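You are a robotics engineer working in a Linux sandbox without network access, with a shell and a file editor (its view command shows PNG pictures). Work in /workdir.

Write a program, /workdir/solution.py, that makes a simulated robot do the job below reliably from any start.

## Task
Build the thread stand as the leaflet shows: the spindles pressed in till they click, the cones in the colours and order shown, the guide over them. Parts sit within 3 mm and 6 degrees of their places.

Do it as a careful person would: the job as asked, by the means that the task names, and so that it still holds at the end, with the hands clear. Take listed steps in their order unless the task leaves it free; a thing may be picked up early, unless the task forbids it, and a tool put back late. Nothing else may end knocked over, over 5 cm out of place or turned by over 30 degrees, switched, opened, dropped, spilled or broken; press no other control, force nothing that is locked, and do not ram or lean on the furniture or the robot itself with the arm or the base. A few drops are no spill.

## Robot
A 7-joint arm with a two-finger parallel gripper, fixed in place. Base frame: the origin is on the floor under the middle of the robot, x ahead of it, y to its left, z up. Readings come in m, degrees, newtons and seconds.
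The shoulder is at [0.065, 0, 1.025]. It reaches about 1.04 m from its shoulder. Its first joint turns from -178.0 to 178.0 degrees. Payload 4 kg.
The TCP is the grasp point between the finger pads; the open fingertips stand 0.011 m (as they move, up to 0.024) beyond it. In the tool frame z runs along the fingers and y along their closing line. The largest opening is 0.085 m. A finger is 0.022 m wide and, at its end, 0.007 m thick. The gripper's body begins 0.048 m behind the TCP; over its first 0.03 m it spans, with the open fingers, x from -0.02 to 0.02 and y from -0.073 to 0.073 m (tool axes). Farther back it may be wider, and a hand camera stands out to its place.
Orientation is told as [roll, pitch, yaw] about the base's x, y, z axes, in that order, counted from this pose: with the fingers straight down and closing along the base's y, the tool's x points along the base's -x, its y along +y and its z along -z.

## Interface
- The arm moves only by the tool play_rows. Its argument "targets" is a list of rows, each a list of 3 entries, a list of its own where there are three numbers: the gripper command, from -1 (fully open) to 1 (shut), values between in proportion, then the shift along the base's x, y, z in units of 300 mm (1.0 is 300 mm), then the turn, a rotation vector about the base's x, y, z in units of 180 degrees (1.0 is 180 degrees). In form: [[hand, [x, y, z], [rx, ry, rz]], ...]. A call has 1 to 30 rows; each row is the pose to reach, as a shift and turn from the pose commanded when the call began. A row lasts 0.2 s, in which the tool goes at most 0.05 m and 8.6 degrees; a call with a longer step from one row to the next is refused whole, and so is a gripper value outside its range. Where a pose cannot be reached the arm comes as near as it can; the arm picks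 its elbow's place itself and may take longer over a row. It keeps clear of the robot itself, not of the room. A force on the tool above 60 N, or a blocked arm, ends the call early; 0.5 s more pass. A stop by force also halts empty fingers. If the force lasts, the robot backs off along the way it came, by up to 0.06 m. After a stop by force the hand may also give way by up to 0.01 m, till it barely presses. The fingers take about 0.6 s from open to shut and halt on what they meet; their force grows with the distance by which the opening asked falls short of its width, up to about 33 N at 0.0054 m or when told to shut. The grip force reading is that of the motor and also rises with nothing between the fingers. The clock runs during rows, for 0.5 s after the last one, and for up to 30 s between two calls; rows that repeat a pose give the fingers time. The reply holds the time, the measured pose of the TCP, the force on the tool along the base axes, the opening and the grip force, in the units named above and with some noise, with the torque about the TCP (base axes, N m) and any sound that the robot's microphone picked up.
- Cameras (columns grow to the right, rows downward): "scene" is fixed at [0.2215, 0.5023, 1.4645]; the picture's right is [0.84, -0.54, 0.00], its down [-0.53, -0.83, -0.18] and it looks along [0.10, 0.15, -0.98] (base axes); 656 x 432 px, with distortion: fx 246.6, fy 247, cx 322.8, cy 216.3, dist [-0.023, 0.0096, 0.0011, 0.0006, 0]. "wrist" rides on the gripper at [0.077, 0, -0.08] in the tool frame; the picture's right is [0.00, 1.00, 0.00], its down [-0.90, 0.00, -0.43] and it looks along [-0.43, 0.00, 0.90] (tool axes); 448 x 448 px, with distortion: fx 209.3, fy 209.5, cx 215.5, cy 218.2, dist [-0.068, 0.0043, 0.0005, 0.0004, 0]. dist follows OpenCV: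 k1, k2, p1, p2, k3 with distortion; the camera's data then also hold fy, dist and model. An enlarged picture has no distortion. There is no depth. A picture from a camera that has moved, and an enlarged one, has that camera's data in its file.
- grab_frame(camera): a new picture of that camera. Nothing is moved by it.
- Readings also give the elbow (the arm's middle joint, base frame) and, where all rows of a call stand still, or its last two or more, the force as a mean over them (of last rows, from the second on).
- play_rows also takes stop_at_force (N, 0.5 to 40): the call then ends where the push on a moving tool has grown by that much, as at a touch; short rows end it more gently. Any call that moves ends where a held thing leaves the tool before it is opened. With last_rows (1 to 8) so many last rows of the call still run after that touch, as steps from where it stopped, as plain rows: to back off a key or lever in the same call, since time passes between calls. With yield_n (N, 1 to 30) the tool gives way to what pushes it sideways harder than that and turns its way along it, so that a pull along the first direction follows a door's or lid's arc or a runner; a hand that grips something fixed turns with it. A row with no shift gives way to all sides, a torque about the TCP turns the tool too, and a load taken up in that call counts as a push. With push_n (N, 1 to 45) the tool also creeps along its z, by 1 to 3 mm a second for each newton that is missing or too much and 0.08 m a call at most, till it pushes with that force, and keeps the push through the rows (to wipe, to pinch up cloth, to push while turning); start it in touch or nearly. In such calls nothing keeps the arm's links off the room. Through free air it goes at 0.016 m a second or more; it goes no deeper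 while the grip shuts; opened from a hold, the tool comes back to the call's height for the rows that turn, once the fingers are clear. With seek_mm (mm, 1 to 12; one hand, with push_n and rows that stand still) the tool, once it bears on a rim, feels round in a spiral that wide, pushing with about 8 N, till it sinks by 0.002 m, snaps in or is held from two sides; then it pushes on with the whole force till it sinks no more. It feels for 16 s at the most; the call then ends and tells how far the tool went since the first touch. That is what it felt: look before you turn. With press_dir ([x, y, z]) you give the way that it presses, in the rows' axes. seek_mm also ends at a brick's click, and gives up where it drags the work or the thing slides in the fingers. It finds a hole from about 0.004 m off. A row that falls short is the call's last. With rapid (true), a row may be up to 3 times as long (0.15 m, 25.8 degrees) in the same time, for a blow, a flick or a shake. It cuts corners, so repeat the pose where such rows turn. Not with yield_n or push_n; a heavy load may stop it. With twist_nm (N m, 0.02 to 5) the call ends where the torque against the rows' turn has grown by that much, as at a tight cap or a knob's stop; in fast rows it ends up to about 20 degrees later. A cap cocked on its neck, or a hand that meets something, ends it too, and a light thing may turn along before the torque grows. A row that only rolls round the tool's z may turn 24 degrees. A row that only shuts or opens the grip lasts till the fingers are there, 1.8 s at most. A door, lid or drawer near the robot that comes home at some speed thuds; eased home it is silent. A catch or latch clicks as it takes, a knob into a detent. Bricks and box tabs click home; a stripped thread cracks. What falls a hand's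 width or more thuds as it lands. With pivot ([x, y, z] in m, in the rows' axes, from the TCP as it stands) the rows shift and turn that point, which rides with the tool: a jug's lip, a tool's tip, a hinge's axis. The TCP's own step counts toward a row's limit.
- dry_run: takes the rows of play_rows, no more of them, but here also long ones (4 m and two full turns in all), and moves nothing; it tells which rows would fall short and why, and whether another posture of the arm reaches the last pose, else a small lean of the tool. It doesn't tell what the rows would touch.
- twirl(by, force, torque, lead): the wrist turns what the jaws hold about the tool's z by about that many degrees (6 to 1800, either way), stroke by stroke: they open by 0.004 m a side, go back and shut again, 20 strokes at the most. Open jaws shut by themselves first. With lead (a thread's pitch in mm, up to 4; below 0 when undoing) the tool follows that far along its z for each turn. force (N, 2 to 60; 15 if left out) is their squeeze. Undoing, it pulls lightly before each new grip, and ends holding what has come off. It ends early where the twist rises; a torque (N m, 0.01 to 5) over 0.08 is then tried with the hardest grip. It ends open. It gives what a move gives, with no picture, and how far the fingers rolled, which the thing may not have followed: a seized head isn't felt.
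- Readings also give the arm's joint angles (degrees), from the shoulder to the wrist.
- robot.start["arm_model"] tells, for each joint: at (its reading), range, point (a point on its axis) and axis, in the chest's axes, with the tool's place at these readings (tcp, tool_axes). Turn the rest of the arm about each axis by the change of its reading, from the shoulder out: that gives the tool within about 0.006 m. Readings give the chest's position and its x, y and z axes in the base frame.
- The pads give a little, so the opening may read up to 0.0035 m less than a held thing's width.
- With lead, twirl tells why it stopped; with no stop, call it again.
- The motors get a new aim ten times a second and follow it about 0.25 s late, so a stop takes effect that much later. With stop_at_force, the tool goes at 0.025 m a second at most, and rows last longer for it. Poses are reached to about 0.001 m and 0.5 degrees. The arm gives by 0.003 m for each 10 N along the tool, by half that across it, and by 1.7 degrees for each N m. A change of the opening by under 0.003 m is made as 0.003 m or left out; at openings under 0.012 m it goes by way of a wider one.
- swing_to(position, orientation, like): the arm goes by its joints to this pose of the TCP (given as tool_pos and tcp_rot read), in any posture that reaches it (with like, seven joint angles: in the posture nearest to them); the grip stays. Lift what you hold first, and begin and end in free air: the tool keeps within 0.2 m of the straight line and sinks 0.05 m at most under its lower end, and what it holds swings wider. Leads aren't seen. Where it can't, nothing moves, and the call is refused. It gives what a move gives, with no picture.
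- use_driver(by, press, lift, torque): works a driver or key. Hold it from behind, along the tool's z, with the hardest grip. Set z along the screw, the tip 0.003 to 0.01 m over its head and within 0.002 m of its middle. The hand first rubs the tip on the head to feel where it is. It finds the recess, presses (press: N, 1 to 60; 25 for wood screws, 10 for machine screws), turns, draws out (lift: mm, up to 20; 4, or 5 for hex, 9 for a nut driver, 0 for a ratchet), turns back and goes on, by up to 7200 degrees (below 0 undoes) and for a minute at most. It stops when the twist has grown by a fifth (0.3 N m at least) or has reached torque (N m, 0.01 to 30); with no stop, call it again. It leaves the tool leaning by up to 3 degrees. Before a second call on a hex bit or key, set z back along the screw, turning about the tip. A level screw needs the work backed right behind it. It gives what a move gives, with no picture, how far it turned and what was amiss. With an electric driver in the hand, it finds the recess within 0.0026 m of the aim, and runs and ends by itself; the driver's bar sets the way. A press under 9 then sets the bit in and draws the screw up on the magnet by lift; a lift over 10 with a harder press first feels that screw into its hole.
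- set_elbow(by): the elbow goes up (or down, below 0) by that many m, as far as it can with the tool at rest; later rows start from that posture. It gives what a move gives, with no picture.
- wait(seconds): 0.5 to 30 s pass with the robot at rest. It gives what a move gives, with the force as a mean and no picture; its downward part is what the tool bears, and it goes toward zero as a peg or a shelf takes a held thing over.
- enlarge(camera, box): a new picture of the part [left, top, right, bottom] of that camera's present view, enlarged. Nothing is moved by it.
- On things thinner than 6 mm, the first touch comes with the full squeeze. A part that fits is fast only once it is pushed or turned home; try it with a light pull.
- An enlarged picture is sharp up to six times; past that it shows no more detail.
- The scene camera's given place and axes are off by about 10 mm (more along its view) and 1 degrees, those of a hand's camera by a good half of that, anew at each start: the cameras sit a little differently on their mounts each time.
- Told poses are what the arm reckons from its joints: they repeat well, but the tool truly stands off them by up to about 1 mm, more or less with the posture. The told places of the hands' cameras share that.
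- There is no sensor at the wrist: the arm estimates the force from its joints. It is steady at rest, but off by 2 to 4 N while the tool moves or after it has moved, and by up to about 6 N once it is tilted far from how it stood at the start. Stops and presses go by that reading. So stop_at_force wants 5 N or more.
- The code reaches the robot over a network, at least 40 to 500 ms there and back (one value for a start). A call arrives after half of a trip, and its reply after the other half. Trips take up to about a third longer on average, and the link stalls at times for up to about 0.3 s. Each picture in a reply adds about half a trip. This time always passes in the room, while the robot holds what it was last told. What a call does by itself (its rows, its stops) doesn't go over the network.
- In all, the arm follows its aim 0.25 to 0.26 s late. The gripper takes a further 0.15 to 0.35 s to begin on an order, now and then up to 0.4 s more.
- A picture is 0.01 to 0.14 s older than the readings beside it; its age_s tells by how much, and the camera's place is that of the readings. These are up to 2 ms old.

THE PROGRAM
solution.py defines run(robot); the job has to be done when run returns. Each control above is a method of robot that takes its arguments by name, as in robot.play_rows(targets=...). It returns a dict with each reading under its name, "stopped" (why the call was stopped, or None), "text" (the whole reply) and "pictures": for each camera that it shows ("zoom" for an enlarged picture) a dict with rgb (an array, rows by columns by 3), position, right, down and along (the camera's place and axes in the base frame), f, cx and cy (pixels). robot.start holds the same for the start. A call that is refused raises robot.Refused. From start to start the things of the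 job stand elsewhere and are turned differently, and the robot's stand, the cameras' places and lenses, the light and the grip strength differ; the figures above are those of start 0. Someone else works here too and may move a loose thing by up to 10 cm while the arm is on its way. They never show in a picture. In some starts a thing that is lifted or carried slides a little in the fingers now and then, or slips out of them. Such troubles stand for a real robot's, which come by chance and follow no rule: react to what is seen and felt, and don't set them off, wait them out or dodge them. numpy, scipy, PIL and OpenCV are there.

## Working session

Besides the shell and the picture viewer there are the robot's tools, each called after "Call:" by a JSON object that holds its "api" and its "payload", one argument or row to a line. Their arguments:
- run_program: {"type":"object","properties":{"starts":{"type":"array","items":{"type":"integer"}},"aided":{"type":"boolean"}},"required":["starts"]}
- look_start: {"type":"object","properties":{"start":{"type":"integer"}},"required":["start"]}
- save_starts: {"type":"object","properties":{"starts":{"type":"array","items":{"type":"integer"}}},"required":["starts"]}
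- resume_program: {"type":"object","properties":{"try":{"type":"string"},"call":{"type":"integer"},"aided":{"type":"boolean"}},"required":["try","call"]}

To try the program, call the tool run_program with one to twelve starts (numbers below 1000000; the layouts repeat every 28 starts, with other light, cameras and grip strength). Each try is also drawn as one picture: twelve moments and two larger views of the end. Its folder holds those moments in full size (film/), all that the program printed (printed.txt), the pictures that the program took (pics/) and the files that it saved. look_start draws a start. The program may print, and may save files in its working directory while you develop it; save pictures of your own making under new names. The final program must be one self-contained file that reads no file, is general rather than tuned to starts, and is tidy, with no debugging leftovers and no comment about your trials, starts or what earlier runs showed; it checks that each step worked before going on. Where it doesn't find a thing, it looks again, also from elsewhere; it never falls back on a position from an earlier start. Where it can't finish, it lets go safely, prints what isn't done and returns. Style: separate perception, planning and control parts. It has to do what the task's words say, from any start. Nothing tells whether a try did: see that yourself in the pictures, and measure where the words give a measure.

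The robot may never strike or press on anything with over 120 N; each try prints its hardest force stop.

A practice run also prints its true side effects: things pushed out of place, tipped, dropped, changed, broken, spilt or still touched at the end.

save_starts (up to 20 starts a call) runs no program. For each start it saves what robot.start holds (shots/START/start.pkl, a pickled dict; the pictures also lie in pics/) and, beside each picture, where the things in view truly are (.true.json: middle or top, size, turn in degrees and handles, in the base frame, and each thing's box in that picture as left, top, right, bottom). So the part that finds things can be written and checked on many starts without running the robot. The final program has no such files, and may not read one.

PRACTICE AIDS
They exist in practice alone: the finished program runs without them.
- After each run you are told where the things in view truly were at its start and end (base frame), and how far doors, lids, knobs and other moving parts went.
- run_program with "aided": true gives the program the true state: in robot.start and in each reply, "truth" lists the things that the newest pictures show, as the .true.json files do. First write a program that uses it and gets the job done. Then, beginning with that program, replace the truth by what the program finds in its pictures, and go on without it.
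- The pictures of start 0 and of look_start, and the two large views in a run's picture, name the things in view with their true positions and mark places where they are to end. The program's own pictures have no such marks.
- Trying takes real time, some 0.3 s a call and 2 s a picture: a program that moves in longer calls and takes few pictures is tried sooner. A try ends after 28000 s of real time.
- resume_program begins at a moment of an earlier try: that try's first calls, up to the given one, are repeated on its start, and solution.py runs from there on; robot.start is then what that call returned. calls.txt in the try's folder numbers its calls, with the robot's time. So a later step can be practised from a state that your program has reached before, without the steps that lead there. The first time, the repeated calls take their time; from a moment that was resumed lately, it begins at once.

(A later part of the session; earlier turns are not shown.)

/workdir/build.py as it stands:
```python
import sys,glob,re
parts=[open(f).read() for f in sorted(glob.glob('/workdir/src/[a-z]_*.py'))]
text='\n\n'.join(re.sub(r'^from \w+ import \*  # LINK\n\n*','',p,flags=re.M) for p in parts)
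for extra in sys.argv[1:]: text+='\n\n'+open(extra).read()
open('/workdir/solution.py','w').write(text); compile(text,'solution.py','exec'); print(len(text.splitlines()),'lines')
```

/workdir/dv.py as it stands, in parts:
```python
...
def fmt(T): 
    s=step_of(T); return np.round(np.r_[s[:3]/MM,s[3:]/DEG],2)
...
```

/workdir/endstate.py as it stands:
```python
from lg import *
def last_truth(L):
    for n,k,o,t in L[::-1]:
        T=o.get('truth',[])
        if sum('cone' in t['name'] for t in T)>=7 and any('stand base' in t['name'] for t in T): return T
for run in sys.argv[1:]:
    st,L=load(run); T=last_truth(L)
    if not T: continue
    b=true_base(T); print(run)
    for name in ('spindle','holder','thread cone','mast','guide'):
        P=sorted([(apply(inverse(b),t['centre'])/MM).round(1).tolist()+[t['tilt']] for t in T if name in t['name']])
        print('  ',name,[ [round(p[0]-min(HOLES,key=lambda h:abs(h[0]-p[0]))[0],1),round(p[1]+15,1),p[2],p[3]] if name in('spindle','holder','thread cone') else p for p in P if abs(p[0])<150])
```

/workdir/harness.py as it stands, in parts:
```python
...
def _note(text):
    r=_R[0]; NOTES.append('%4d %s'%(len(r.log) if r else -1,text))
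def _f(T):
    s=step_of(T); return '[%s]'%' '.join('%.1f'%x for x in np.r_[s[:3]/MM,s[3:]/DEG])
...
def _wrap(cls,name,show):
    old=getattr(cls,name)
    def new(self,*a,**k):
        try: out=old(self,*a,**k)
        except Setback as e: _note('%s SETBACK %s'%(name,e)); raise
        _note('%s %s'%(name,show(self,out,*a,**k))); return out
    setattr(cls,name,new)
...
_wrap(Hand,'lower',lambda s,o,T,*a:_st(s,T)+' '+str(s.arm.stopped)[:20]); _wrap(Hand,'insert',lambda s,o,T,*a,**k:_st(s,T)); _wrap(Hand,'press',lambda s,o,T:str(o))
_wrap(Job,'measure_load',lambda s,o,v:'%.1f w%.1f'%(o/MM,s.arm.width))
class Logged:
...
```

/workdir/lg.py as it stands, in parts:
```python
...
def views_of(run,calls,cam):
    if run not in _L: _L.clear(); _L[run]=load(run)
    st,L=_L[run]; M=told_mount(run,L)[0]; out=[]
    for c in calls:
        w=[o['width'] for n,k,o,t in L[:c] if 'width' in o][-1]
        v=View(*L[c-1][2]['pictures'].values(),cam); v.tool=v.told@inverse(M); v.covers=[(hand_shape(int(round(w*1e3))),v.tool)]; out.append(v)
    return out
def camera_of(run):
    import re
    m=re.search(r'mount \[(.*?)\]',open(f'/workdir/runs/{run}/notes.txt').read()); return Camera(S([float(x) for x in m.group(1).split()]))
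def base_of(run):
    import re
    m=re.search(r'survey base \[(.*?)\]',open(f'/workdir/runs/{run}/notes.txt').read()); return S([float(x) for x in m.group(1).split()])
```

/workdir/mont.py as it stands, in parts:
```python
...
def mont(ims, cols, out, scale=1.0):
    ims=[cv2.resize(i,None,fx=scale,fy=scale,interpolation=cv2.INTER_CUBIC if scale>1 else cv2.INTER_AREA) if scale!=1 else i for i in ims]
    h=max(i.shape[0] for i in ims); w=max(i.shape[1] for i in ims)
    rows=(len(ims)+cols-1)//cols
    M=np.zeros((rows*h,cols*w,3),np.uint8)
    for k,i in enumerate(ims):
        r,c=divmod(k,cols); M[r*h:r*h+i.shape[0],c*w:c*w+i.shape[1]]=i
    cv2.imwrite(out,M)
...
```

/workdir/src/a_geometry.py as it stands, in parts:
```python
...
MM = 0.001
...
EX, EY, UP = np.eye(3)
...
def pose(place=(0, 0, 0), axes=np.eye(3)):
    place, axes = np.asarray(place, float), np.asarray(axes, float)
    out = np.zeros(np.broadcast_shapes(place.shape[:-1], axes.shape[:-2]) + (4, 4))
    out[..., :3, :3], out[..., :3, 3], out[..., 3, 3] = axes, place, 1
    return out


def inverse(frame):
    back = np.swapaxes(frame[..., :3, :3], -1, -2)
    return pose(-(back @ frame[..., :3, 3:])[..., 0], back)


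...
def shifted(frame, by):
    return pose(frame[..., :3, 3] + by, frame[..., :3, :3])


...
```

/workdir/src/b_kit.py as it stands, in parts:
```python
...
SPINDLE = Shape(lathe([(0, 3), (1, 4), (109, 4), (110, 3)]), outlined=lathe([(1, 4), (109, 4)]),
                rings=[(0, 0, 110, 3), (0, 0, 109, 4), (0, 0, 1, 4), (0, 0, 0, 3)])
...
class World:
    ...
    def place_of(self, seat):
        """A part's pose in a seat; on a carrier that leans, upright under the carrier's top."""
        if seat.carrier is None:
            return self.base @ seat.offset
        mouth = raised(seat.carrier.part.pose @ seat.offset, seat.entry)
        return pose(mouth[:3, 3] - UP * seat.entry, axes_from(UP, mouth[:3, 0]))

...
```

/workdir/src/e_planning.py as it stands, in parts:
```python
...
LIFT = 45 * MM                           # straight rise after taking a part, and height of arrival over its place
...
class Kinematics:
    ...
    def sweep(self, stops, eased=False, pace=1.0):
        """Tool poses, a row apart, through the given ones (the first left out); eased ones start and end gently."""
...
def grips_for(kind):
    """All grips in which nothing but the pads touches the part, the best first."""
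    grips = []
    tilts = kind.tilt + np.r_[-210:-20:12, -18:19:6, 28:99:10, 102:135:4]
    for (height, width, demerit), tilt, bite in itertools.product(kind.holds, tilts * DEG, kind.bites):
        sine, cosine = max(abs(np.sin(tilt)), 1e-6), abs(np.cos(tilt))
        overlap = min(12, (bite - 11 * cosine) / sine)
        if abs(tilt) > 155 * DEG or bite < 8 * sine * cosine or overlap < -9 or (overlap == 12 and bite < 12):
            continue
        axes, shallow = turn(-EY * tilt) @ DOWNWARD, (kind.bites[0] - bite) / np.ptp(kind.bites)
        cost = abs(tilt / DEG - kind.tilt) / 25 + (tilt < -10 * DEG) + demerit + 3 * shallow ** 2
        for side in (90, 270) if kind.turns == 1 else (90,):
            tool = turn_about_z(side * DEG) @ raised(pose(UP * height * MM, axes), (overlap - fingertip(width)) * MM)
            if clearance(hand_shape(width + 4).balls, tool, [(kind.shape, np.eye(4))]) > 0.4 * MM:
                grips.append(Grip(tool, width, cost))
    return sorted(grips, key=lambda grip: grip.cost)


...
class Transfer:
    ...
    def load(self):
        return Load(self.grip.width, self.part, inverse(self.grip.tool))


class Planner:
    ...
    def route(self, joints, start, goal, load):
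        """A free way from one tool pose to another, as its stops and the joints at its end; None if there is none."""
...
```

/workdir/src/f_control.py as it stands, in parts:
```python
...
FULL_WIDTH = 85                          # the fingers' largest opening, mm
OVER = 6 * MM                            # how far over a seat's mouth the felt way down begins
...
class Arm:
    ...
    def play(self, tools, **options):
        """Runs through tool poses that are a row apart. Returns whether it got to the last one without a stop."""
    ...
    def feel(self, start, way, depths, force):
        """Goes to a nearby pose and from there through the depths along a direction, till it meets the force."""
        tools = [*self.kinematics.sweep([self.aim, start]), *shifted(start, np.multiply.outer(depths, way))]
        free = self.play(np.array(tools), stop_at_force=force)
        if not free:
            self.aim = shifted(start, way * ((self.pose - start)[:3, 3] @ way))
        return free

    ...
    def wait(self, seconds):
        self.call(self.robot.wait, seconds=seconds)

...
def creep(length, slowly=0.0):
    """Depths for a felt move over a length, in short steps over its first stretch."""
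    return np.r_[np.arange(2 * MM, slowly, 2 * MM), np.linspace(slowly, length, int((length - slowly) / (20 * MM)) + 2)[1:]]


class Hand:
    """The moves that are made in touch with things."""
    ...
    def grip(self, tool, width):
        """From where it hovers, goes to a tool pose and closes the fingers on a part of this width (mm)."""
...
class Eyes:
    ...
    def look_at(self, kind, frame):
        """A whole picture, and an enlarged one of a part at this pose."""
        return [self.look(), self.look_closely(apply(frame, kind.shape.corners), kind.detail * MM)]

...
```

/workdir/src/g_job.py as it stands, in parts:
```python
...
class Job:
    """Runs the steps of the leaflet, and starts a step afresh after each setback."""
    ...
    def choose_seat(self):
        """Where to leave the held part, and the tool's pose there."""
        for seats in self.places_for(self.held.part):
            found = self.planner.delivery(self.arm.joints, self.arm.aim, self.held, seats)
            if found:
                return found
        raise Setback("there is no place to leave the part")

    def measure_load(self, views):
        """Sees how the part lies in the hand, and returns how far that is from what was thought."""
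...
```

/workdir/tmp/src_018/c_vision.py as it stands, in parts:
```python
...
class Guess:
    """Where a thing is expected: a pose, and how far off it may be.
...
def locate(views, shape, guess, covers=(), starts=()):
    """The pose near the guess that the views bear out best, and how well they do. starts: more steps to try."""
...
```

```bash
cd /workdir && sed -i 's/demerit + 3 \* shallow \*\* 2/demerit + 4.5 * shallow ** 2/' src/e_planning.py && for r in runs/01[3-8]_start*; do echo -n "$r: "; grep -h "snap" -B1 $r/notes.txt | grep "lower\|snap" | sed 's/.*F \[\([^]]*\)\].*/\1/' | awk '{printf "%s ", $3}'; echo; done; grep -n "lower\|insert\|snap" runs/018_start6/notes.txt | head -12 | cut -c1-150
```

```text
runs/013_start1: 
runs/013_start10: 
runs/013_start11: 
runs/013_start14: 
runs/013_start2: 
runs/013_start27: 
runs/013_start3: 
runs/013_start4: 
runs/013_start5: 
runs/013_start7: 
runs/013_start8: 
runs/013_start9: 
runs/014_start5: 
runs/014_start7: 
runs/015_start1: 2.3 14.0 1. 13.8 -0.7 1. 24.6 
runs/015_start3: 0.2 9.4 14.8 0.4 14.0 -0.6 13.2 
runs/016_start0: 0.6 1.4 2.3 2.3 2.6 3.5 2.1 0.8 
runs/016_start1: 1.6 1.7 -0.2 1.6 1.4 0.1 
runs/016_start14: -0.1 -4.6 0.4 -2.3 -3.3 -0.9 
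runs/016_start6: 0.6 3.3 3. 1.3 0.5 2.4 1.6 0.0 
runs/017_start3: 
runs/018_start0: 1.9 0.8 1.8 2.1 3.5 1. 2.5 
runs/018_start14: -2.2 -0.8 -0.4 -0.3 0.1 -3.1 
runs/018_start27: 4.3 2.9 0.7 1.6 4.5 2.2 
runs/018_start6: 1.2 2.2 -0.5 1.5 2.9 1.5 
16:  32 lower off [-0.3 0.1 0.9 0.2 -0.0 -0.1] F [-1.9  0.7  1.2]  stopped in row 8: th
17:  33   heard snap F [-3.1, -1.9, 2.2]
18:  33 insert off [0.3 -0.2 -0.3 0.5 -0.0 -0.1] F [-3.1 -1.9  2.2] CLICK
32:  53   heard snap F [-1.9, 0.5, -0.5]
33:  53 lower off [0.1 0.2 0.7 -0.2 -0.0 0.0] F [-1.9  0.5 -0.5] CLICK stopped in row 8: th
34:  53 insert off [0.1 0.2 0.7 -0.2 -0.0 0.0] F [-1.9  0.5 -0.5] CLICK
48:  73   heard snap F [-1.0, 0.1, 1.5]
49:  73 lower off [-0.4 0.5 0.6 -0.1 -0.1 0.0] F [-1.   0.1  1.5] CLICK stopped in row 8: th
50:  73 insert off [-0.4 0.5 0.6 -0.1 -0.1 0.0] F [-1.   0.1  1.5] CLICK
65:  93 lower off [-0.1 0.2 0.9 0.1 -0.0 -0.0] F [-1.8  0.7  2.9]  stopped in row 8: th
66:  94   heard snap F [-0.6, -0.4, 1.5]
67:  94 insert off [0.4 -0.6 0.0 0.2 -0.1 -0.1] F [-0.6 -0.4  1.5] CLICKgrep: runs/013_start1/notes.txt: No such file or directory
grep: runs/013_start10/notes.txt: No such file or directory
grep: runs/013_start11/notes.txt: No such file or directory
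grep: runs/013_start14/notes.txt: No such file or directory
grep: runs/013_start2/notes.txt: No such file or directory
grep: runs/013_start27/notes.txt: No such file or directory
grep: runs/013_start3/notes.txt: No such file or directory
grep: runs/013_start4/notes.txt: No such file or directory
grep: runs/013_start5/notes.txt: No such file or directory
grep: runs/013_start7/notes.txt: No such file or directory
grep: runs/013_start8/notes.txt: No such file or directory
grep: runs/013_start9/notes.txt: No such file or directory
grep: runs/014_start5/notes.txt: No such file or directory
grep: runs/014_start7/notes.txt: No such file or directory
```

```bash
cd /workdir && cat > tmp/k.py <<'EOF'
import pickle,sys
for s in range(28):
    st=pickle.load(open(f'shots/{s}/start.pkl','rb')); print(s,st['tool_pos'],end='; ')
EOF
./py tmp/k.py; cat > tests.py <<'EOF'
_TEST={}
def _near(r,p): return np.abs(np.array(r.start['tool_pos'])-p).max()<0.0015
_ins=Hand.insert
def _insert(self,tool,seat,foot,tries):
    if _TEST.get('short') and seat.kind.clicks and _TEST['short'].pop(0):
        _note('TEST short'); self.arm.clicked=False
        self.arm.feel(shifted(tool,UP*(seat.entry+OVER)),-UP,creep(seat.entry+OVER-6*MM),7); return
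    return _ins(self,tool,seat,foot,tries)
Hand.insert=_insert
_carry=Job.carry
def _dropping(self):
    k=self.held.part.kind.name
    if k in _TEST.get('drop',[]):
        _TEST['drop'].remove(k); _note('TEST drop '+k)
        leave=self.choose_seat()[1]
        way=self.planner.route(self.arm.joints,self.arm.aim,shifted(leave,UP*(self.bound_for.entry+LIFT)),self.held)
        tools=self.arm.kinematics.sweep([self.arm.aim]+list(way[0]),eased=True)
        self.arm.play(tools[:max(1,int(len(tools)*_TEST['at']))])
        self.arm.opening=FULL_WIDTH; hw,self.arm.held_width=self.arm.held_width,None
        self.arm.play(np.array([self.arm.aim]*4)); self.arm.held_width=hw; self.arm.opening=0
        self.arm.play(np.array([self.arm.aim]*2))
    return _carry(self)
Job.carry=_dropping
_take=Job.take
def _watch(self,way):
    _take(self,way)
    if way.grip.cost>5:
        for _ in range(2):
            self.arm.wait(2); _note('WATCH'); self.measure_load(self.eyes.look_at(way.part.kind,self.arm.pose@self.held.held))
Job.take=_watch
_run2=run
def run(robot):
    _TEST.clear()
    for p,t in _CASES:
        if _near(robot,p): _TEST.update(copy.deepcopy(t)); print('test',t)
    _run2(robot)
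EOF
```

```text
0 [-0.0402, 0.4585, 1.0252]; 1 [0.3263, 0.3237, 1.0465]; 2 [0.433, 0.1548, 1.0778]; 3 [0.1856, 0.4126, 1.0625]; 4 [0.5018, 0.0077, 0.9942]; 5 [0.4998, 0.0167, 1.0759]; 6 [0.0951, 0.4504, 1.0147]; 7 [-0.0487, 0.4569, 1.0091]; 8 [0.4551, 0.2962, 1.0706]; 9 [0.2125, 0.4075, 1.0179]; 10 [0.2183, 0.4044, 1.0861]; 11 [0.1634, 0.45, 1.0259]; 12 [0.046, 0.4345, 1.0296]; 13 [0.0857, 0.452, 1.0205]; 14 [-0.0766, 0.4538, 1.0054]; 15 [0.1987, 0.4146, 1.0413]; 16 [0.4779, 0.0921, 1.0261]; 17 [0.347, 0.2534, 1.0382]; 18 [0.454, 0.2987, 1.0562]; 19 [0.3838, 0.2686, 1.0286]; 20 [0.4298, 0.1636, 1.0247]; 21 [0.4489, 0.3061, 1.0583]; 22 [0.463, 0.2844, 1.0401]; 23 [0.2362, 0.3945, 1.0462]; 24 [0.4559, 0.0632, 1.0574]; 25 [0.262, 0.351, 1.0218]; 26 [-0.041, 0.4423, 1.0306]; 27 [0.188, 0.4135, 1.0392]; 
```

```bash
cd /workdir && cat >> tests.py <<'EOF'
_CASES=[((0.3263, 0.3237, 1.0465),dict(short=[0,1,1]+[0]*20,drop=['cone holder','mast'],at=0.5)),
        ((0.433, 0.1548, 1.0778),dict(drop=['spindle','cone','guide'],at=0.5))]
EOF
python3 - <<'EOF'
s=open('/workdir/harness.py').read()
s=s.replace("_wrap(Job,'measure_load'","""_sr=sits_right
def sits_right(world,seat,frame,slack):
    ok=_sr(world,seat,frame,slack); _note('  sits %s %s %s'%(seat.name,_f(inverse(world.place_of(seat))@frame),ok)); return ok
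_wrap(Job,'measure_load'""")
open('/workdir/harness.py','w').write(s)
EOF
python3 build.py harness.py tests.py && python3 -c "import solution" && rm -rf tmp/src_019 && cp -r src tmp/src_019
```

```text
2293 lines
```

Call:
{"api": "run_program", "payload": {
  "starts": [0,27,1,2],
  "aided": true
}}

```text
start 0: the program ran to its end; ended at 752 s after 388 calls; force stops 0; side effects: none; picture: runs/019_start0/film.png
truly, at the start (base frame, m): cone holder middle [0.295, 0.337, 0.77], turned 129.0 degrees; white thread cone middle [-0.003, 0.714, 0.805], turned 73.0 degrees; cone holder middle [0.404, 0.177, 0.766], turned 115.0 degrees; red thread cone middle [0.219, 0.862, 0.761], turned -59.0 degrees; cone holder middle [0.389, 0.372, 0.77], turned -45.0 degrees; yellow thread cone middle [-0.07, 0.632, 0.805], turned 146.0 degrees; cone holder middle [0.451, 0.31, 0.77], turned -45.0 degrees; blue thread cone middle [0.115, 0.705, 0.805], turned -19.0 degrees; mast middle [0.222, 0.505, 0.764], turned -132.0 degrees; thread guide middle [0.169, 0.452, 0.77], turned -45.0 degrees; spindle middle [0.437, 0.458, 0.805], turned -45.0 degrees; spindle middle [0.467, 0.428, 0.805], turned -45.0 degrees; spindle middle [0.498, 0.398, 0.805], turned -45.0 degrees; spindle middle [0.528, 0.367, 0.805], turned -45.0 degrees; green thread cone middle [0.065, 0.766, 0.805], turned -45.0 degrees; thread stand job board middle [0.232, 0.515, 0.758], turned -45.0 degrees
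truly, at the end (base frame, m): cone holder middle [0.303, 0.534, 0.788], turned 174.0 degrees; white thread cone middle [0.198, 0.638, 0.827], turned 72.0 degrees; cone holder middle [0.25, 0.585, 0.788], turned 73.0 degrees; red thread cone middle [0.251, 0.585, 0.827], turned -37.0 degrees; cone holder middle [0.198, 0.638, 0.788], turned -15.0 degrees; yellow thread cone middle [0.302, 0.533, 0.827], turned 144.0 degrees; cone holder middle [0.355, 0.482, 0.788], turned -44.0 degrees; blue thread cone middle [0.355, 0.48, 0.827], turned -26.0 degrees; mast middle [0.312, 0.595, 0.888], turned 45.0 degrees; thread guide middle [0.292, 0.575, 1.001], turned -45.0 degrees; spindle middle [0.355, 0.481, 0.81], turned -45.0 degrees; spindle middle [0.302, 0.533, 0.81], turned -45.0 degrees; spindle middle [0.25, 0.586, 0.81], turned -45.0 degrees; spindle middle [0.198, 0.638, 0.81], turned -46.0 degrees; thread stand job board middle [0.232, 0.515, 0.758], turned -45.0 degrees; thread stand base middle [0.287, 0.57, 0.773], turned -45.0 degrees
Setback: the part slipped out of the fingers
Setback: the red cone doesn't sit right
The thread stand is built.
calls 388 real 2969 sim 751.6

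start 27: the program ran to its end; ended at 902 s after 427 calls; force stops 0; side effects: none; picture: runs/019_start27/film.png
truly, at the start (base frame, m): cone holder middle [0.32, 0.26, 0.77], turned -38.0 degrees; white thread cone middle [0.001, 0.692, 0.805], turned -33.0 degrees; cone holder middle [0.416, 0.204, 0.77], turned -45.0 degrees; red thread cone middle [0.237, 0.822, 0.761], turned -68.0 degrees; cone holder middle [0.406, 0.318, 0.77], turned -80.0 degrees; yellow thread cone middle [0.049, 0.522, 0.805], turned -128.0 degrees; cone holder middle [0.523, 0.256, 0.77], turned 0.0 degrees; blue thread cone middle [0.096, 0.615, 0.805], turned -149.0 degrees; mast middle [0.257, 0.47, 0.764], turned -133.0 degrees; thread guide middle [0.224, 0.417, 0.757], turned 133.0 degrees; spindle middle [0.472, 0.423, 0.805], turned -45.0 degrees; spindle middle [0.503, 0.392, 0.805], turned -45.0 degrees; spindle middle [0.533, 0.362, 0.805], turned -45.0 degrees; spindle middle [0.564, 0.332, 0.805], turned -45.0 degrees; thread stand job board middle [0.267, 0.479, 0.758], turned -45.0 degrees; thread stand base middle [0.322, 0.535, 0.773], turned -45.0 degrees
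truly, at the end (base frame, m): cone holder middle [0.286, 0.55, 0.788], turned 44.0 degrees; white thread cone middle [0.232, 0.602, 0.827], turned -27.0 degrees; cone holder middle [0.338, 0.498, 0.788], turned -8.0 degrees; red thread cone middle [0.286, 0.55, 0.827], turned 82.0 degrees; cone holder middle [0.233, 0.603, 0.788], turned -74.0 degrees; yellow thread cone middle [0.338, 0.497, 0.827], turned -136.0 degrees; cone holder middle [0.39, 0.446, 0.788], turned 0.0 degrees; blue thread cone middle [0.39, 0.445, 0.827], turned -150.0 degrees; mast middle [0.348, 0.559, 0.888], turned 135.0 degrees; thread guide middle [0.328, 0.54, 1.001], turned -45.0 degrees; spindle middle [0.39, 0.446, 0.81], turned -45.0 degrees; spindle middle [0.338, 0.498, 0.81], turned -46.0 degrees; spindle middle [0.286, 0.55, 0.81], turned -140.0 degrees; spindle middle [0.233, 0.603, 0.81], turned -45.0 degrees; thread stand job board middle [0.267, 0.479, 0.758], turned -45.0 degrees; thread stand base middle [0.322, 0.535, 0.773], turned -45.0 degrees
Setback: the steel spindle didn't find its way in
Setback: the steel spindle didn't find its way in
Setback: there is no free way for the arm
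Setback: the robot refused a move (row 17 steps farther than a row can; nothing moved)
Setback: the robot refused a move (row 17 steps farther than a row can; nothing moved)
The thread stand is built.
calls 425 real 3563 sim 901.5

start 1: the program ran to its end; ended at 785 s after 373 calls; force stops 0; side effects: none; picture: runs/019_start1/film.png
truly, at the start (base frame, m): cone holder middle [0.424, 0.266, 0.77], turned -45.0 degrees; white thread cone middle [0.063, 0.659, 0.805], turned 47.0 degrees; cone holder middle [0.485, 0.171, 0.77], turned -8.0 degrees; red thread cone middle [0.263, 0.702, 0.805], turned -45.0 degrees; cone holder middle [0.495, 0.337, 0.77], turned -45.0 degrees; yellow thread cone middle [0.138, 0.58, 0.805], turned -69.0 degrees; cone holder middle [0.614, 0.249, 0.766], turned 111.0 degrees; blue thread cone middle [0.196, 0.635, 0.805], turned -45.0 degrees; mast middle [0.328, 0.47, 0.764], turned -131.0 degrees; thread guide middle [0.275, 0.416, 0.77], turned -45.0 degrees; spindle middle [0.543, 0.423, 0.805], turned -45.0 degrees; spindle middle [0.573, 0.393, 0.805], turned -45.0 degrees; spindle middle [0.604, 0.362, 0.805], turned -45.0 degrees; spindle middle [0.634, 0.332, 0.805], turned -45.0 degrees; thread stand job board middle [0.338, 0.48, 0.758], turned -45.0 degrees; thread stand base middle [0.393, 0.535, 0.773], turned -45.0 degrees
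truly, at the end (base frame, m): cone holder middle [0.408, 0.499, 0.788], turned 15.0 degrees; white thread cone middle [0.304, 0.603, 0.827], turned 48.0 degrees; cone holder middle [0.356, 0.551, 0.788], turned -37.0 degrees; red thread cone middle [0.357, 0.55, 0.827], turned -38.0 degrees; cone holder middle [0.304, 0.603, 0.788], turned -39.0 degrees; yellow thread cone middle [0.409, 0.498, 0.827], turned -63.0 degrees; cone holder middle [0.461, 0.446, 0.788], turned 142.0 degrees; blue thread cone middle [0.461, 0.446, 0.827], turned -45.0 degrees; mast middle [0.418, 0.56, 0.888], turned 135.0 degrees; thread guide middle [0.398, 0.54, 1.001], turned -45.0 degrees; spindle middle [0.461, 0.446, 0.81], turned -45.0 degrees; spindle middle [0.409, 0.498, 0.81], turned -46.0 degrees; spindle middle [0.356, 0.55, 0.81], turned -45.0 degrees; spindle middle [0.304, 0.603, 0.81], turned -45.0 degrees; thread stand job board middle [0.338, 0.48, 0.758], turned -45.0 degrees; thread stand base middle [0.393, 0.535, 0.773], turned -45.0 degrees
test {'short': [0, 1, 1, 0, 0, 0, 0, 0, 0, 0, 0, 0, 0, 0, 0, 0, 0, 0, 0, 0, 0, 0, 0], 'drop': ['cone holder', 'mast'], 'at': 0.5}
Setback: the part slipped out of the fingers
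Setback: the black cone holder didn't find its way in
Setback: the part slipped out of the fingers
The thread stand is built.
calls 373 real 2968 sim 784.6

start 2: the program ran to its end; ended at 631 s after 247 calls; force stops 0; side effects: none; picture: runs/019_start2/film.png
truly, at the start (base frame, m): cone holder middle [0.424, 0.337, 0.77], turned -45.0 degrees; white thread cone middle [0.11, 0.75, 0.805], turned -105.0 degrees; cone holder middle [0.486, 0.275, 0.77], turned -45.0 degrees; red thread cone middle [0.263, 0.773, 0.805], turned -45.0 degrees; cone holder middle [0.495, 0.407, 0.77], turned -45.0 degrees; yellow thread cone middle [0.146, 0.623, 0.805], turned -68.0 degrees; cone holder middle [0.572, 0.306, 0.77], turned -52.0 degrees; blue thread cone middle [0.055, 0.666, 0.805], turned 127.0 degrees; mast middle [0.328, 0.54, 0.764], turned -131.0 degrees; thread guide middle [0.275, 0.487, 0.77], turned -45.0 degrees; spindle middle [0.543, 0.494, 0.805], turned -45.0 degrees; spindle middle [0.573, 0.463, 0.805], turned -45.0 degrees; spindle middle [0.604, 0.433, 0.805], turned -45.0 degrees; spindle middle [0.634, 0.403, 0.805], turned -45.0 degrees
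truly, at the end (base frame, m): cone holder middle [0.424, 0.337, 0.77], turned -45.0 degrees; white thread cone middle [0.11, 0.75, 0.805], turned -105.0 degrees; cone holder middle [0.486, 0.275, 0.77], turned -45.0 degrees; red thread cone middle [0.263, 0.773, 0.805], turned -45.0 degrees; cone holder middle [0.495, 0.407, 0.77], turned -45.0 degrees; yellow thread cone middle [0.146, 0.623, 0.805], turned -68.0 degrees; cone holder middle [0.572, 0.306, 0.77], turned -52.0 degrees; blue thread cone middle [0.055, 0.666, 0.805], turned 127.0 degrees; mast middle [0.328, 0.54, 0.764], turned -131.0 degrees; thread guide middle [0.275, 0.487, 0.77], turned -45.0 degrees; spindle middle [0.502, 0.504, 0.823], turned -45.0 degrees; spindle middle [0.461, 0.516, 0.81], turned -30.0 degrees; spindle middle [0.408, 0.569, 0.81], turned -45.0 degrees; spindle middle [0.304, 0.673, 0.81], turned -36.0 degrees; thread stand job board middle [0.338, 0.55, 0.758], turned -45.0 degrees; thread stand base middle [0.393, 0.605, 0.773], turned -45.0 degrees
test {'drop': ['spindle', 'cone', 'guide'], 'at': 0.5}
Setback: the part slipped out of the fingers
Setback: there is no way to take the spindle
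Setback: no steel spindle is at hand
Setback: there is no way to take the spindle
Setback: no steel spindle is at hand
Setback: there is no way to take the spindle
Setback: the steel spindle can't be pressed home
Setback: a part isn't where it was
Setback: the fingers didn't close on the part
Setback: the fingers didn't close on the part
Setback: the fingers didn't close on the part
Setback: a part isn't where it was
Setback: the fingers didn't close on the part
Setback: the fingers didn't close on the part
Setback: a part isn't where it was
Setback: there is no way to take the spindle
Setback: there is no way to take the spindle
Not in place: steel spindle, black cone holder, black cone holder, black cone holder, black cone holder, white cone, red cone, yellow cone, blue cone, white mast, teal guide.
calls 247 real 1834 sim 630.4
```

```bash
cd /workdir && cat > nt.sh <<'EOF'
#!/bin/bash
# nt.sh RUN from to [width]: notes between call numbers
awk -v a=$2 -v b=$3 '$1>=a && $1<=b' runs/$1/notes.txt | cut -c1-${4:-170}
EOF
chmod +x nt.sh; for r in 0 27 1 2; do echo "== $r"; grep -n "SETBACK\|TEST\|sits.*cone \[\|sits.*False\|PARK\|press" runs/019_start$r/notes.txt | grep -v "holder \[.*True" | cut -d: -f2- | cut -c1-150 | head -42; done; ./py endstate.py 019_start0 019_start27 019_start1
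```

```text
== 0
  86 take SETBACK the part slipped out of the fingers
 220   sits white cone [0.1 0.3 0.0 0.1 0.0 0.0] True
 241   sits blue cone [0.3 -0.4 0.1 0.0 0.0 0.0] True
 262   sits yellow cone [-0.5 -0.2 0.1 0.1 0.1 0.0] True
 262 plan red cone c21.6 o25 take[-263.2 115.8 30.9 -118.9 -78.1 -16.8] leave[204.0 -136.1 41.3 -172.6 -0.3 -51.0] PARK
 310   sits red cone [1.5 -2.6 -0.0 -0.0 -0.0 0.0] False
 310 deliver SETBACK the red cone doesn't sit right
 331   sits red cone [0.8 0.8 0.0 0.0 -0.1 0.0] True
 337   sits white cone [0.6 -0.6 0.4 -0.1 -0.0 0.0] True
 337   sits red cone [0.9 0.1 -0.5 0.0 0.2 -0.0] True
 337   sits yellow cone [-0.5 -0.7 0.1 -0.1 -0.0 -0.0] True
 337   sits blue cone [0.5 -0.9 0.0 -0.1 -0.0 -0.0] True
 386   sits white cone [0.4 -0.6 0.4 -0.1 0.0 0.0] True
 386   sits red cone [0.9 0.1 -0.4 -0.0 0.1 0.0] True
 386   sits yellow cone [-0.3 -0.8 0.2 -0.1 -0.1 0.0] True
 386   sits blue cone [0.7 -0.9 0.1 -0.0 -0.0 0.0] True
== 27
  55 insert SETBACK the steel spindle didn't find its way in
  55 deliver SETBACK the steel spindle didn't find its way in
  79 insert SETBACK the steel spindle didn't find its way in
  79 deliver SETBACK the steel spindle didn't find its way in
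 192 deliver SETBACK there is no free way for the arm
 266   sits white cone [-1.0 -1.1 -0.1 -0.1 0.2 0.0] True
 287   sits blue cone [0.2 -0.6 0.1 -0.0 0.1 0.0] True
 308   sits yellow cone [-0.0 -0.4 0.0 0.1 0.1 0.0] True
 308 plan red cone c12.1 o25 take[-271.2 107.0 24.0 -121.3 -96.0 -9.7] leave[210.7 -161.0 34.1 -177.0 0.2 -32.8] PARK
 339 deliver SETBACK the robot refused a move (row 17 steps farther than a row can; nothing moved)
 340 deliver SETBACK the robot refused a move (row 17 steps farther than a row can; nothing moved)
 355   sits red cone [0.3 -0.3 0.0 -0.1 -0.0 -0.0] True
 359   sits white cone [-0.2 -1.8 -0.1 -0.1 -0.1 -0.0] True
 359   sits red cone [0.1 -0.1 0.2 -0.1 0.1 -0.0] True
 359   sits yellow cone [0.4 -0.1 0.3 -0.1 -0.0 -0.0] True
 359   sits blue cone [-0.2 -1.3 0.1 -0.1 -0.1 -0.0] True
 359 plan teal guide c4.2 o20 take[13.4 -175.5 32.0 -128.8 -125.1 -0.5] leave[244.3 -140.2 32.8 68.4 165.1 -0.8] PARK
 423   sits white cone [-0.5 -1.8 -0.1 -0.1 0.0 -0.0] True
 423   sits red cone [0.1 -0.7 0.2 -0.1 0.1 -0.0] True
 423   sits yellow cone [-0.3 -0.4 0.2 -0.1 0.0 -0.0] True
 423   sits blue cone [0.0 -0.8 -0.1 -0.0 0.0 -0.0] True
== 1
  53 TEST short
  60 press True
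  77 TEST short
  84 press True
 113 TEST drop cone holder
 116 deliver SETBACK the part slipped out of the fingers
 140 insert SETBACK the black cone holder didn't find its way in
 140 deliver SETBACK the black cone holder didn't find its way in
 239   sits white cone [0.1 0.6 -0.0 0.0 0.1 0.0] True
 260   sits red cone [0.4 0.7 0.0 -0.0 0.0 0.0] True
 281   sits blue cone [-0.3 -0.2 0.0 -0.0 0.1 0.0] True
 302   sits yellow cone [-0.3 0.4 0.0 0.0 0.0 0.0] True
 306   sits white cone [-0.0 0.0 0.1 -0.1 -0.0 -0.0] True
 306   sits red cone [0.9 0.2 -0.1 -0.1 -0.0 -0.0] True
 306   sits yellow cone [0.4 -0.3 -0.2 -0.1 0.0 -0.0] True
 306   sits blue cone [-0.3 -0.3 -0.3 0.0 0.0 0.0] True
 316 TEST drop mast
 319 deliver SETBACK the part slipped out of the fingers
 371   sits white cone [-0.1 -0.1 0.1 -0.1 -0.0 -0.0] True
 371   sits red cone [1.1 0.2 -0.0 -0.1 -0.1 -0.0] True
 371   sits yellow cone [0.8 -0.4 -0.0 -0.1 -0.1 -0.0] True
 371   sits blue cone [-0.0 -0.4 -0.2 -0.0 -0.0 -0.0] True
== 2
  22 TEST drop spindle
  25 deliver SETBACK the part slipped out of the fingers
  96 plan SETBACK there is no way to take the spindle
 124 plan SETBACK there is no way to take the spindle
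 160 plan SETBACK there is no way to take the spindle
 167 press False
 176 take SETBACK a part isn't where it was
 187 take SETBACK the fingers didn't close on the part
 193 take SETBACK the fingers didn't close on the part
 199 take SETBACK the fingers didn't close on the part
 202 take SETBACK a part isn't where it was
 208 take SETBACK the fingers didn't close on the part
 214 take SETBACK the fingers didn't close on the part
 217 take SETBACK a part isn't where it was
 221 plan SETBACK there is no way to take the spindle
 225 plan SETBACK there is no way to take the spindle
019_start0
   spindle [[0.0, 0.2, 60.0, 0], [-0.5, 0.2, 60.0, 0], [-0.2, -0.6, 60.0, 0], [0.0, 0.2, 60.0, 0]]
   holder [[0.0, 0.2, 38.0, 0], [0.2, -0.6, 38.0, 0], [-0.2, 0.9, 38.0, 0], [-0.7, 0.9, 38.0, 0]]
   thread cone [[0.0, 0.2, 77.0, 0], [0.9, 0.2, 77.0, 0], [-0.2, -0.6, 77.0, 0], [0.7, -0.6, 77.0, 0]]
   mast [[-0.0, 35.4, 138.0, 1]]
   guide [[0.0, 7.1, 251.0, 4]]
019_start27
   spindle [[0.0, 0.2, 60.0, 0], [0.9, 0.2, 60.0, 0], [0.5, 0.2, 60.0, 0], [0.0, 0.2, 60.0, 0]]
   holder [[0.0, 0.2, 38.0, 0], [0.9, 0.2, 38.0, 0], [0.5, 0.2, 38.0, 0], [0.0, 0.2, 38.0, 0]]
   thread cone [[0.0, -1.3, 77.0, 0], [0.9, 0.2, 77.0, 0], [1.2, -0.6, 77.0, 0], [0.7, -0.6, 77.0, 0]]
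   mast [[1.4, 35.4, 138.0, 179]]
   guide [[0.7, 7.8, 251.0, 4]]
019_start1
   spindle [[0.0, 0.2, 60.0, 0], [0.2, -0.6, 60.0, 0], [0.5, 0.2, 60.0, 0], [0.0, 0.2, 60.0, 0]]
   holder [[0.0, 0.2, 38.0, 0], [-0.5, 0.2, 38.0, 0], [-0.9, 0.2, 38.0, 0], [0.0, 0.2, 38.0, 0]]
   thread cone [[0.0, 0.2, 77.0, 0], [0.9, 0.2, 77.0, 0], [0.5, 0.2, 77.0, 0], [0.0, 0.2, 77.0, 0]]
   mast [[-0.0, 35.4, 138.0, 179]]
   guide [[0.0, 7.1, 251.0, 4]]
```

View /workdir/runs/019_start2/film.png

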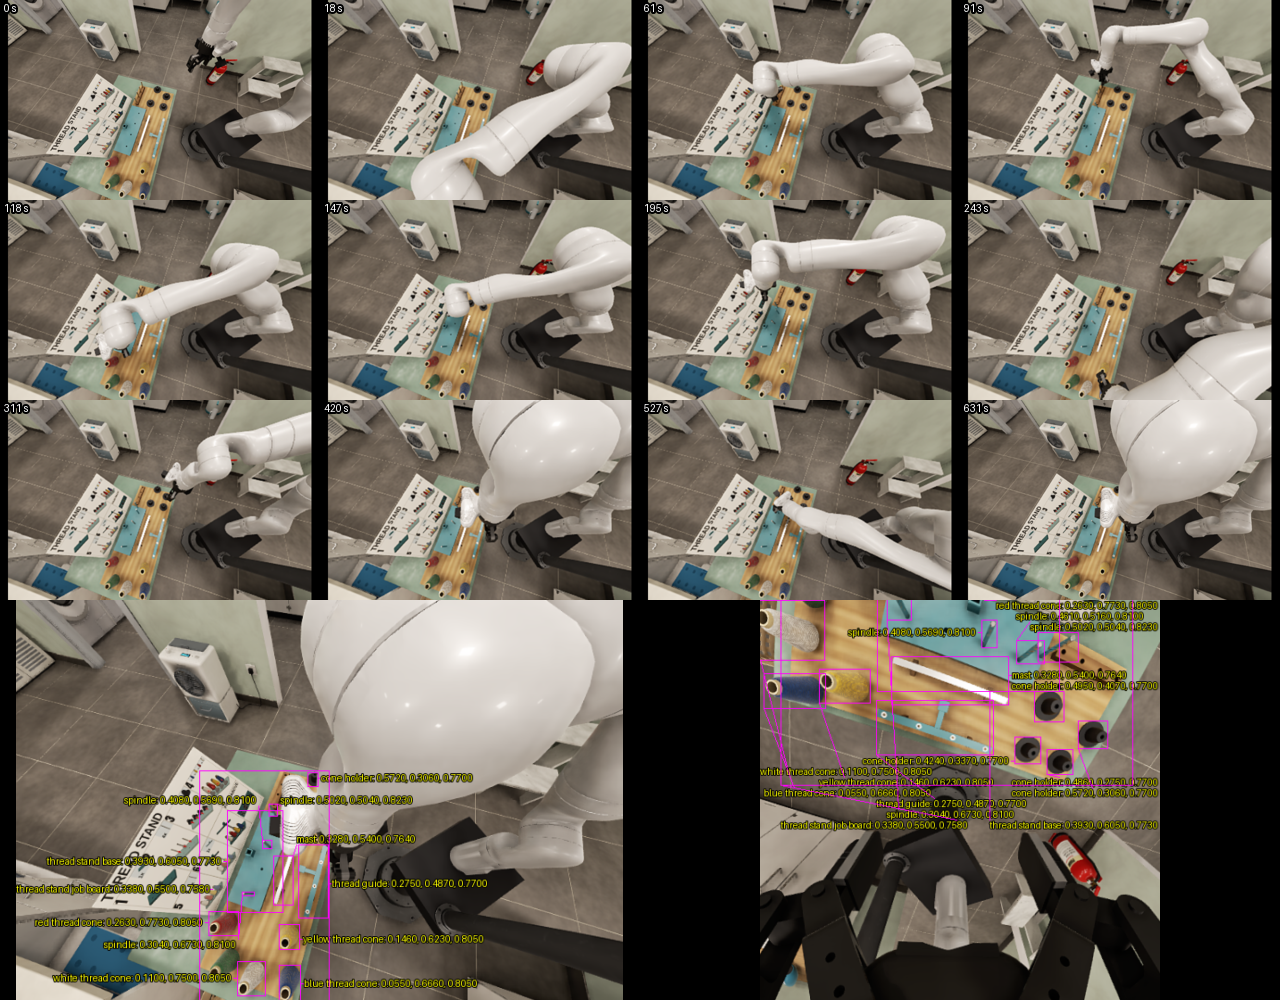

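```bash
cd /workdir && ./nt.sh 019_start2 20 36 420 | sed 's/bla[^ ]*\[[^]]*\]//g; s/\(whi\|red\|yel\|blu\|gre\|tea\)[a-z]\[[^]]*\]//g' | cut -c1-250; ./nt.sh 019_start2 96 230 900 | grep -v "track_base\|vanished" | sed 's/bla[^ ]*\[[^]]*\]//g; s/\(whi\|red\|yel\|blu\|gre\|tea\)[a-z]\[[^]]*\]//g' | tr -s ' ' | cut -c1-150 | head -50
```

```text
  21   locate_gripped spindle 0.48 d[0.3 -0.5 0.0 -0.4 0.9 0.1]
  22 take width 8.1
  22 TEST drop spindle
  24   heard thud F [0.8, -0.9, -0.3]
  25 deliver SETBACK the part slipped out of the fingers
  30   locate_seated spindle 0.13 d[-0.1 -0.5 -0.1 -0.9 0.2 0.0]
  30   locate_seated spindle 0.09 d[-0.2 -0.5 0.0 0.9 -0.2 -0.0]
  30   locate_seated spindle 0.34 d[1.2 -3.1 -0.8 5.8 2.3 -0.0]
  30   locate_seated spindle 0.06 d[1.7 -0.8 0.7 -0.2 3.9 -0.0]
  30 search stes[313.8 26.9 1.2 0.0 0.0 -0.0] stes[227.9 26.1 0.5 0.0 0.0 0.0] stes[271.0 26.6 0.9 0.0 0.0 0.0]         grec[-295.7 -
  30 plan steel spindle c0.4 o20 take[316.5 24.2 111.0 -62.4 -150.7 -9.9] leave[-109.1 -18.3 114.9 -82.0 -142.0 -13.0] 
  33   relocate spindle 0.71 d[-0.4 1.4 0.1 0.8 0.1 -0.0]
  33   vanished spindle 0.45 d[-6.9 1.8 0.2 -0.2 -0.7 -0.1]
 96 deliver done
 96 plan SETBACK there is no way to take the spindle
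 100 locate_seated spindle 0.07 d[-0.7 2.7 0.0 -4.7 -1.2 0.0]
 108 locate_seated spindle -0.01 d[0.3 -0.1 -0.3 0.1 1.1 -0.0]
 116 locate_seated spindle -0.01 d[0.0 -0.0 -0.5 0.4 -0.1 0.0]
 116 search missing [('spindle', 'steel')]
 124 locate_seated spindle 0.03 d[1.9 -2.2 -0.5 4.5 3.4 0.0]
 124 search stes[-206.0 147.4 -4.5 3.0 -4.8 -114.7] missing []
 124 plan SETBACK there is no way to take the spindle
 128 locate_seated spindle 0.21 d[0.4 0.5 0.4 0.6 0.6 -0.0]
 136 locate_seated spindle 0.04 d[0.7 -0.9 -0.2 0.8 2.8 -0.0]
 144 locate_seated spindle 0.04 d[0.3 0.3 0.3 0.2 0.7 0.0]
 144 search missing [('spindle', 'steel')]
 152 locate_seated spindle 0.05 d[1.3 -2.9 -0.5 4.1 3.6 0.0]
 160 locate_seated spindle 0.01 d[0.1 0.2 -0.0 -1.7 -1.1 -0.0]
 160 search stes[215.1 196.7 -4.6 90.1 -4.5 -4.5] missing []
 160 plan SETBACK there is no way to take the spindle
 164 locate_seated spindle 0.47 d[-0.8 5.4 -0.6 -6.0 -0.8 -0.0]
 164 search missing []
 167 press False
 171 locate_seated spindle 0.02 d[-0.0 0.5 -0.1 -0.2 -0.2 0.0]
 171 search stes[-68.0 -234.1 1.3 73.6 -71.3 -65.7] missing []
 172 repose [ 37. 28. -47. 66. 20. 93. -16.]
 172 plan steel spindle c10.1 o20 take[-80.0 -240.3 22.2 -165.0 -4.3 -0.7] leave[-25.7 -34.6 104.6 -48.8 -84.5 -45.5] 
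 176 relocate spindle 0.20 d[-3.4 -2.7 -0.6 0.2 -0.0 -4.0]
 176 relocate spindle 0.33 d[13.8 14.8 1.6 0.7 0.5 -3.4]
 176 take SETBACK a part isn't where it was
 181 locate_seated spindle 0.05 d[0.2 0.7 0.2 -1.7 -2.3 0.0]
 181 search stes[181.7 30.8 -0.2 0.0 0.0 0.0] missing []
 181 plan steel spindle c0.0 o20 take[182.8 27.1 109.7 -100.4 -130.9 -15.9] leave[-36.0 -18.7 114.9 -100.4 -130.9 -15.9] 
 184 relocate spindle 0.43 d[2.4 1.8 -0.4 -1.1 1.5 -0.0]
 184 relocate spindle 0.56 d[1.0 -0.5 -2.3 -3.3 3.1 4.8]
 187 take SETBACK the fingers didn't close on the part
 187 plan steel spindle c0.3 o20 take[180.6 32.1 107.4 -150.2 -87.5 -20.7] leave[-37.0 -18.9 114.9 -117.6 -117.6 -18.6] 
 190 relocate spindle 0.55 d[4.3 -0.1 -1.0 -0.1 2.7 -0.3]
 193 take SETBACK the fingers didn't close on the part
 193 plan steel spindle c0.9 o20 take[191.0 36.7 105.9 -62.4 -146.0 -3.8] leave[-34.5 -19.4 114.4 -79.2 -137.1 -16.8] 
 196 relocate spindle 0.58 d[-0.9 -0.9 -0.5 0.5 -0.5 -0.1]
 199 take SETBACK the fingers didn't close on the part
 199 plan steel spindle c1.4 o20 take[181.0 34.6 104.3 -162.8 -45.5 -48.0] leave[-38.9 -22.1 113.1 -121.6 -93.3 -39.5] 
 202 relocate spindle 0.51 d[-8.0 1.1 -0.7 -0.7 -4.9 0.7]
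 202 take SETBACK a part isn't where it was
 202 plan steel spindle c0.9 o20 take[176.1 26.1 105.1 -167.5 -44.6 -26.5] leave[-37.0 -18.9 114.9 -117.6 -117.6 -18.6] 
 205 relocate spindle 0.58 d[5.4 -3.1 -0.7 1.9 3.4 -0.0]
 208 take SETBACK the fingers didn't close on the part
 208 plan steel spindle c1.5 o20 take[190.4 28.3 104.0 -20.6 -154.8 -4.4] leave[-34.5 -19.4 114.4 -79.2 -137.1 -16.8] 
 211 relocate spindle 0.61 d[-0.8 -0.2 -0.5 0.2 -0.5 0.0]
 214 take SETBACK the fingers didn't close on the part
 214 plan steel spindle c1.6 o20 take[180.5 21.2 100.8 -128.1 -73.7 -54.4] leave[-39.3 -23.7 111.7 -114.6 -88.0 -48.7] 
 217 relocate spindle 0.06 d[-4.0 -1.3 -1.1 0.3 -2.6 0.0]
```

```bash
cd /workdir && cat lg.py | head -60; cat mont.py; ./py lg.py 019_start2 24 31; ./py lg.py 019_start0 82 92
```

```text
from dv import *
from g_job import *
def load(run): return pickle.load(open(f'/workdir/runs/{run}/log.pkl','rb'))
def tool_of(o): return pose(o['tool_pos'],Rotation.from_euler('xyz',o['tcp_rot'],degrees=True).as_matrix()@READ_AXES)
if __name__=='__main__':
    st,L=load(sys.argv[1]); a,b=int(sys.argv[2]),int(sys.argv[3]); aim=tool_of(st)
    for i,(n,kw,o,t) in enumerate(L,1):
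        if n=='play_rows':
            h,d,r=kw['targets'][-1]; aim=pose(aim[:3,3]+np.array(d)*.3,turn(np.array(r)*np.pi)@aim[:3,:3])
        if a<=i<=b:
            if 'tool_pos' in o:
                T=tool_of(o)
                print(i,n[:5],'t%.1f'%o['time_s'],'r%.0f'%t,len(kw.get('targets',[])),(np.array(kw['targets'][-1][1])*300).round(1) if n=='play_rows' else '',{k:v for k,v in kw.items() if k not in('targets','position','orientation','like')} or '','p',(T[:3,3]/MM).round(1),'e',((T-aim)[:3,3]/MM).round(1),(turn_between(aim,T)/DEG).round(1),'F',np.round(o['wrist_force'],0),'w%.1f'%(o['width']*1e3),o.get('heard') or '',(o['stopped'] or '')[:int(sys.argv[4]) if len(sys.argv)>4 else 18])
            else: print(i,n,'r%.0f'%t)
        if 'tool_pos' in o and (o['stopped'] or n=='swing_to'): aim=tool_of(o)
def state(run,call):
    d=pickle.load(open(f'/workdir/tmp/state_{run}_{call}.pkl','rb'))
    w=World(d['board'],d['base'],d['leaflet'],[Part(BYNAME[k],c,T) for k,c,T in d['parts']]); w.seats=stand_seats(d['order'])
    for s,i in zip(w.seats,d['seated']): s.part=None if i is None else w.parts[i]
    return d,w,Planner(Kinematics(d['start']),w)
_T={}
def told_mount(run,L):
    if run not in _T:
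        P=[]
        for n,k,o,t in L:
            if 'tool_pos' in o: last=tool_of(o)
            if n in('grab_frame','enlarge') and k['camera']=='wrist' and P is not None and 'last' in dir():
                p=list(o['pictures'].values())[0]; u,_,v=np.linalg.svd(np.column_stack([p['right'],p['down'],p['along']])); P.append((last,pose(p['position'],u@v)))
        _T[run]=reconcile(*np.swapaxes(P,0,1))
    return _T[run]
_L={}
def views_of(run,calls,cam):
    if run not in _L: _L.clear(); _L[run]=load(run)
    st,L=_L[run]; M=told_mount(run,L)[0]; out=[]
    for c in calls:
        w=[o['width'] for n,k,o,t in L[:c] if 'width' in o][-1]
        v=View(*L[c-1][2]['pictures'].values(),cam); v.tool=v.told@inverse(M); v.covers=[(hand_shape(int(round(w*1e3))),v.tool)]; out.append(v)
    return out
def camera_of(run):
    import re
    m=re.search(r'mount \[(.*?)\]',open(f'/workdir/runs/{run}/notes.txt').read()); return Camera(S([float(x) for x in m.group(1).split()]))
def base_of(run):
    import re
    m=re.search(r'survey base \[(.*?)\]',open(f'/workdir/runs/{run}/notes.txt').read()); return S([float(x) for x in m.group(1).split()])
import sys, cv2, numpy as np
def mont(ims, cols, out, scale=1.0):
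    ims=[cv2.resize(i,None,fx=scale,fy=scale,interpolation=cv2.INTER_CUBIC if scale>1 else cv2.INTER_AREA) if scale!=1 else i for i in ims]
    h=max(i.shape[0] for i in ims); w=max(i.shape[1] for i in ims)
    rows=(len(ims)+cols-1)//cols
    M=np.zeros((rows*h,cols*w,3),np.uint8)
    for k,i in enumerate(ims):
        r,c=divmod(k,cols); M[r*h:r*h+i.shape[0],c*w:c*w+i.shape[1]]=i
    cv2.imwrite(out,M)
if __name__=='__main__':
    out,cols,scale=sys.argv[1],int(sys.argv[2]),float(sys.argv[3])
    ims=[]
    for f in sys.argv[4:]:
        i=cv2.imread(f); cv2.putText(i,f[-32:],(3,14),0,0.45,(0,255,255),1); ims.append(i)
    mont(ims,cols,out,scale)
24 play_ t66.0 r212 4 [0. 0. 0.]  p [ 498.4  503.8 1003.3] e [ 0.1  0.  -0. ] [0.  0.2 0.1] F [ 1. -1. -0.] w84.9 thud 
25 play_ t68.1 r221 2 [0. 0. 0.]  p [ 498.4  503.8 1003.3] e [ 0.1  0.  -0. ] [ 0.   0.2 -0. ] F [ 1. -1. -0.] w0.0  
26 wait t69.9 r227 0  {'seconds': 1} p [ 498.4  503.8 1003.3] e [ 0.1  0.  -0. ] [ 0.   0.2 -0. ] F [ 1. -1. -0.] w0.0  
27 play_ t73.5 r234 14 [-97.2 -42.3 -15.9]  p [400.7 461.5 987.2] e [-0.3  0.  -0.2] [-0.2  0.1  0.1] F [ 2. -2.  2.] w85.2  
28 grab_frame r236
29 play_ t77.8 r245 15 [ 56.  -49.2   3.2]  p [457.  412.5 990.8] e [-0.1  0.2  0.2] [0.2 0.1 0.1] F [ 0. -1. -1.] w85.2  
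30 grab_frame r247
31 play_ t85.9 r267 18 [177.  -36.2 -63. ]  p [633.9 376.4 927.4] e [-0.2  0.4 -0.3] [-0.2  0.1  0. ] F [-0. -2.  1.] w28.5  
82 play_ t157.3 r521 5 [ 10.6  18.8 -66.3] {'stop_at_force': 7} p [434.5 455.4 859.7] e [-1.2  0.5 -0.3] [0.  0.3 0. ] F [ 1. -1.  2.] w27.6  
83 play_ t158.8 r526 2 [0. 0. 0.]  p [434.5 455.2 860. ] e [-1.2  0.3 -0. ] [-0.   0.2 -0. ] F [ 1. -1.  2.] w8.0  
84 grab_frame r528
85 enlarge r530
86 play_ t162.2 r540 4 [ 0.  0. 45.] {'stop_at_force': 14} p [435.1 455.  896.9] e [-0.6  0.1 -8.1] [0.  0.3 0. ] F [ 1. -1.  0.] w0.0  stopped in row 4: 
87 wait t163.9 r545 0  {'seconds': 1} p [435.  454.9 897. ] e [-0.1 -0.1  0.1] [0. 0. 0.] F [ 1. -1. -0.] w0.0  
88 play_ t166.2 r552 8 [-81.5 -43.9  87.6]  p [353.3 411.1 984.5] e [-0.3  0.   0. ] [-0.  -0.2 -0.1] F [ 0. -0. -0.] w85.2  
89 grab_frame r553
90 play_ t170.3 r561 15 [ 42.3 -59.1  -8.1]  p [395.9 351.4 976.2] e [ 0.  -0.6 -0.2] [-0.1  0.1 -0.3] F [ 0. -1.  1.] w85.2  
91 grab_frame r563
92 play_ t174.6 r574 7 [ 16.3 100.1 -50.1]  p [412.  452.7 926.4] e [-0.2  0.6  0.1] [ 0.2 -0.2 -0.1] F [ 0. -2.  1.] w27.6  
```

```bash
cd /workdir && cat > tmp/y1.py <<'EOF'
from lg import *
run='019_start2'; cam=camera_of(run); base=base_of(run)
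vs=views_of(run,[28,30],cam)
T=pose([0.502,0.504,0.768])
ims=[]
for v in vs:
    im=cv2.resize(v.rgb[...,::-1].astype(np.uint8),None,fx=1.4,fy=1.4,interpolation=cv2.INTER_CUBIC); ims.append(im)
    print(locate([v],SPINDLE,Guess(T,(2,2,2,1,1,1),T))[1])
print(locate(vs,SPINDLE,Guess(T,(2,2,2,1,1,1),T))[1], fmt(inverse(base)@T))
mont(ims,2,'tmp/y1.png')
EOF
./py tmp/y1.py
```

```text
0.6057827405609598
0.8365648131053475
0.6994289203284315 [147.71   6.29  17.5    0.     0.    45.  ]
```

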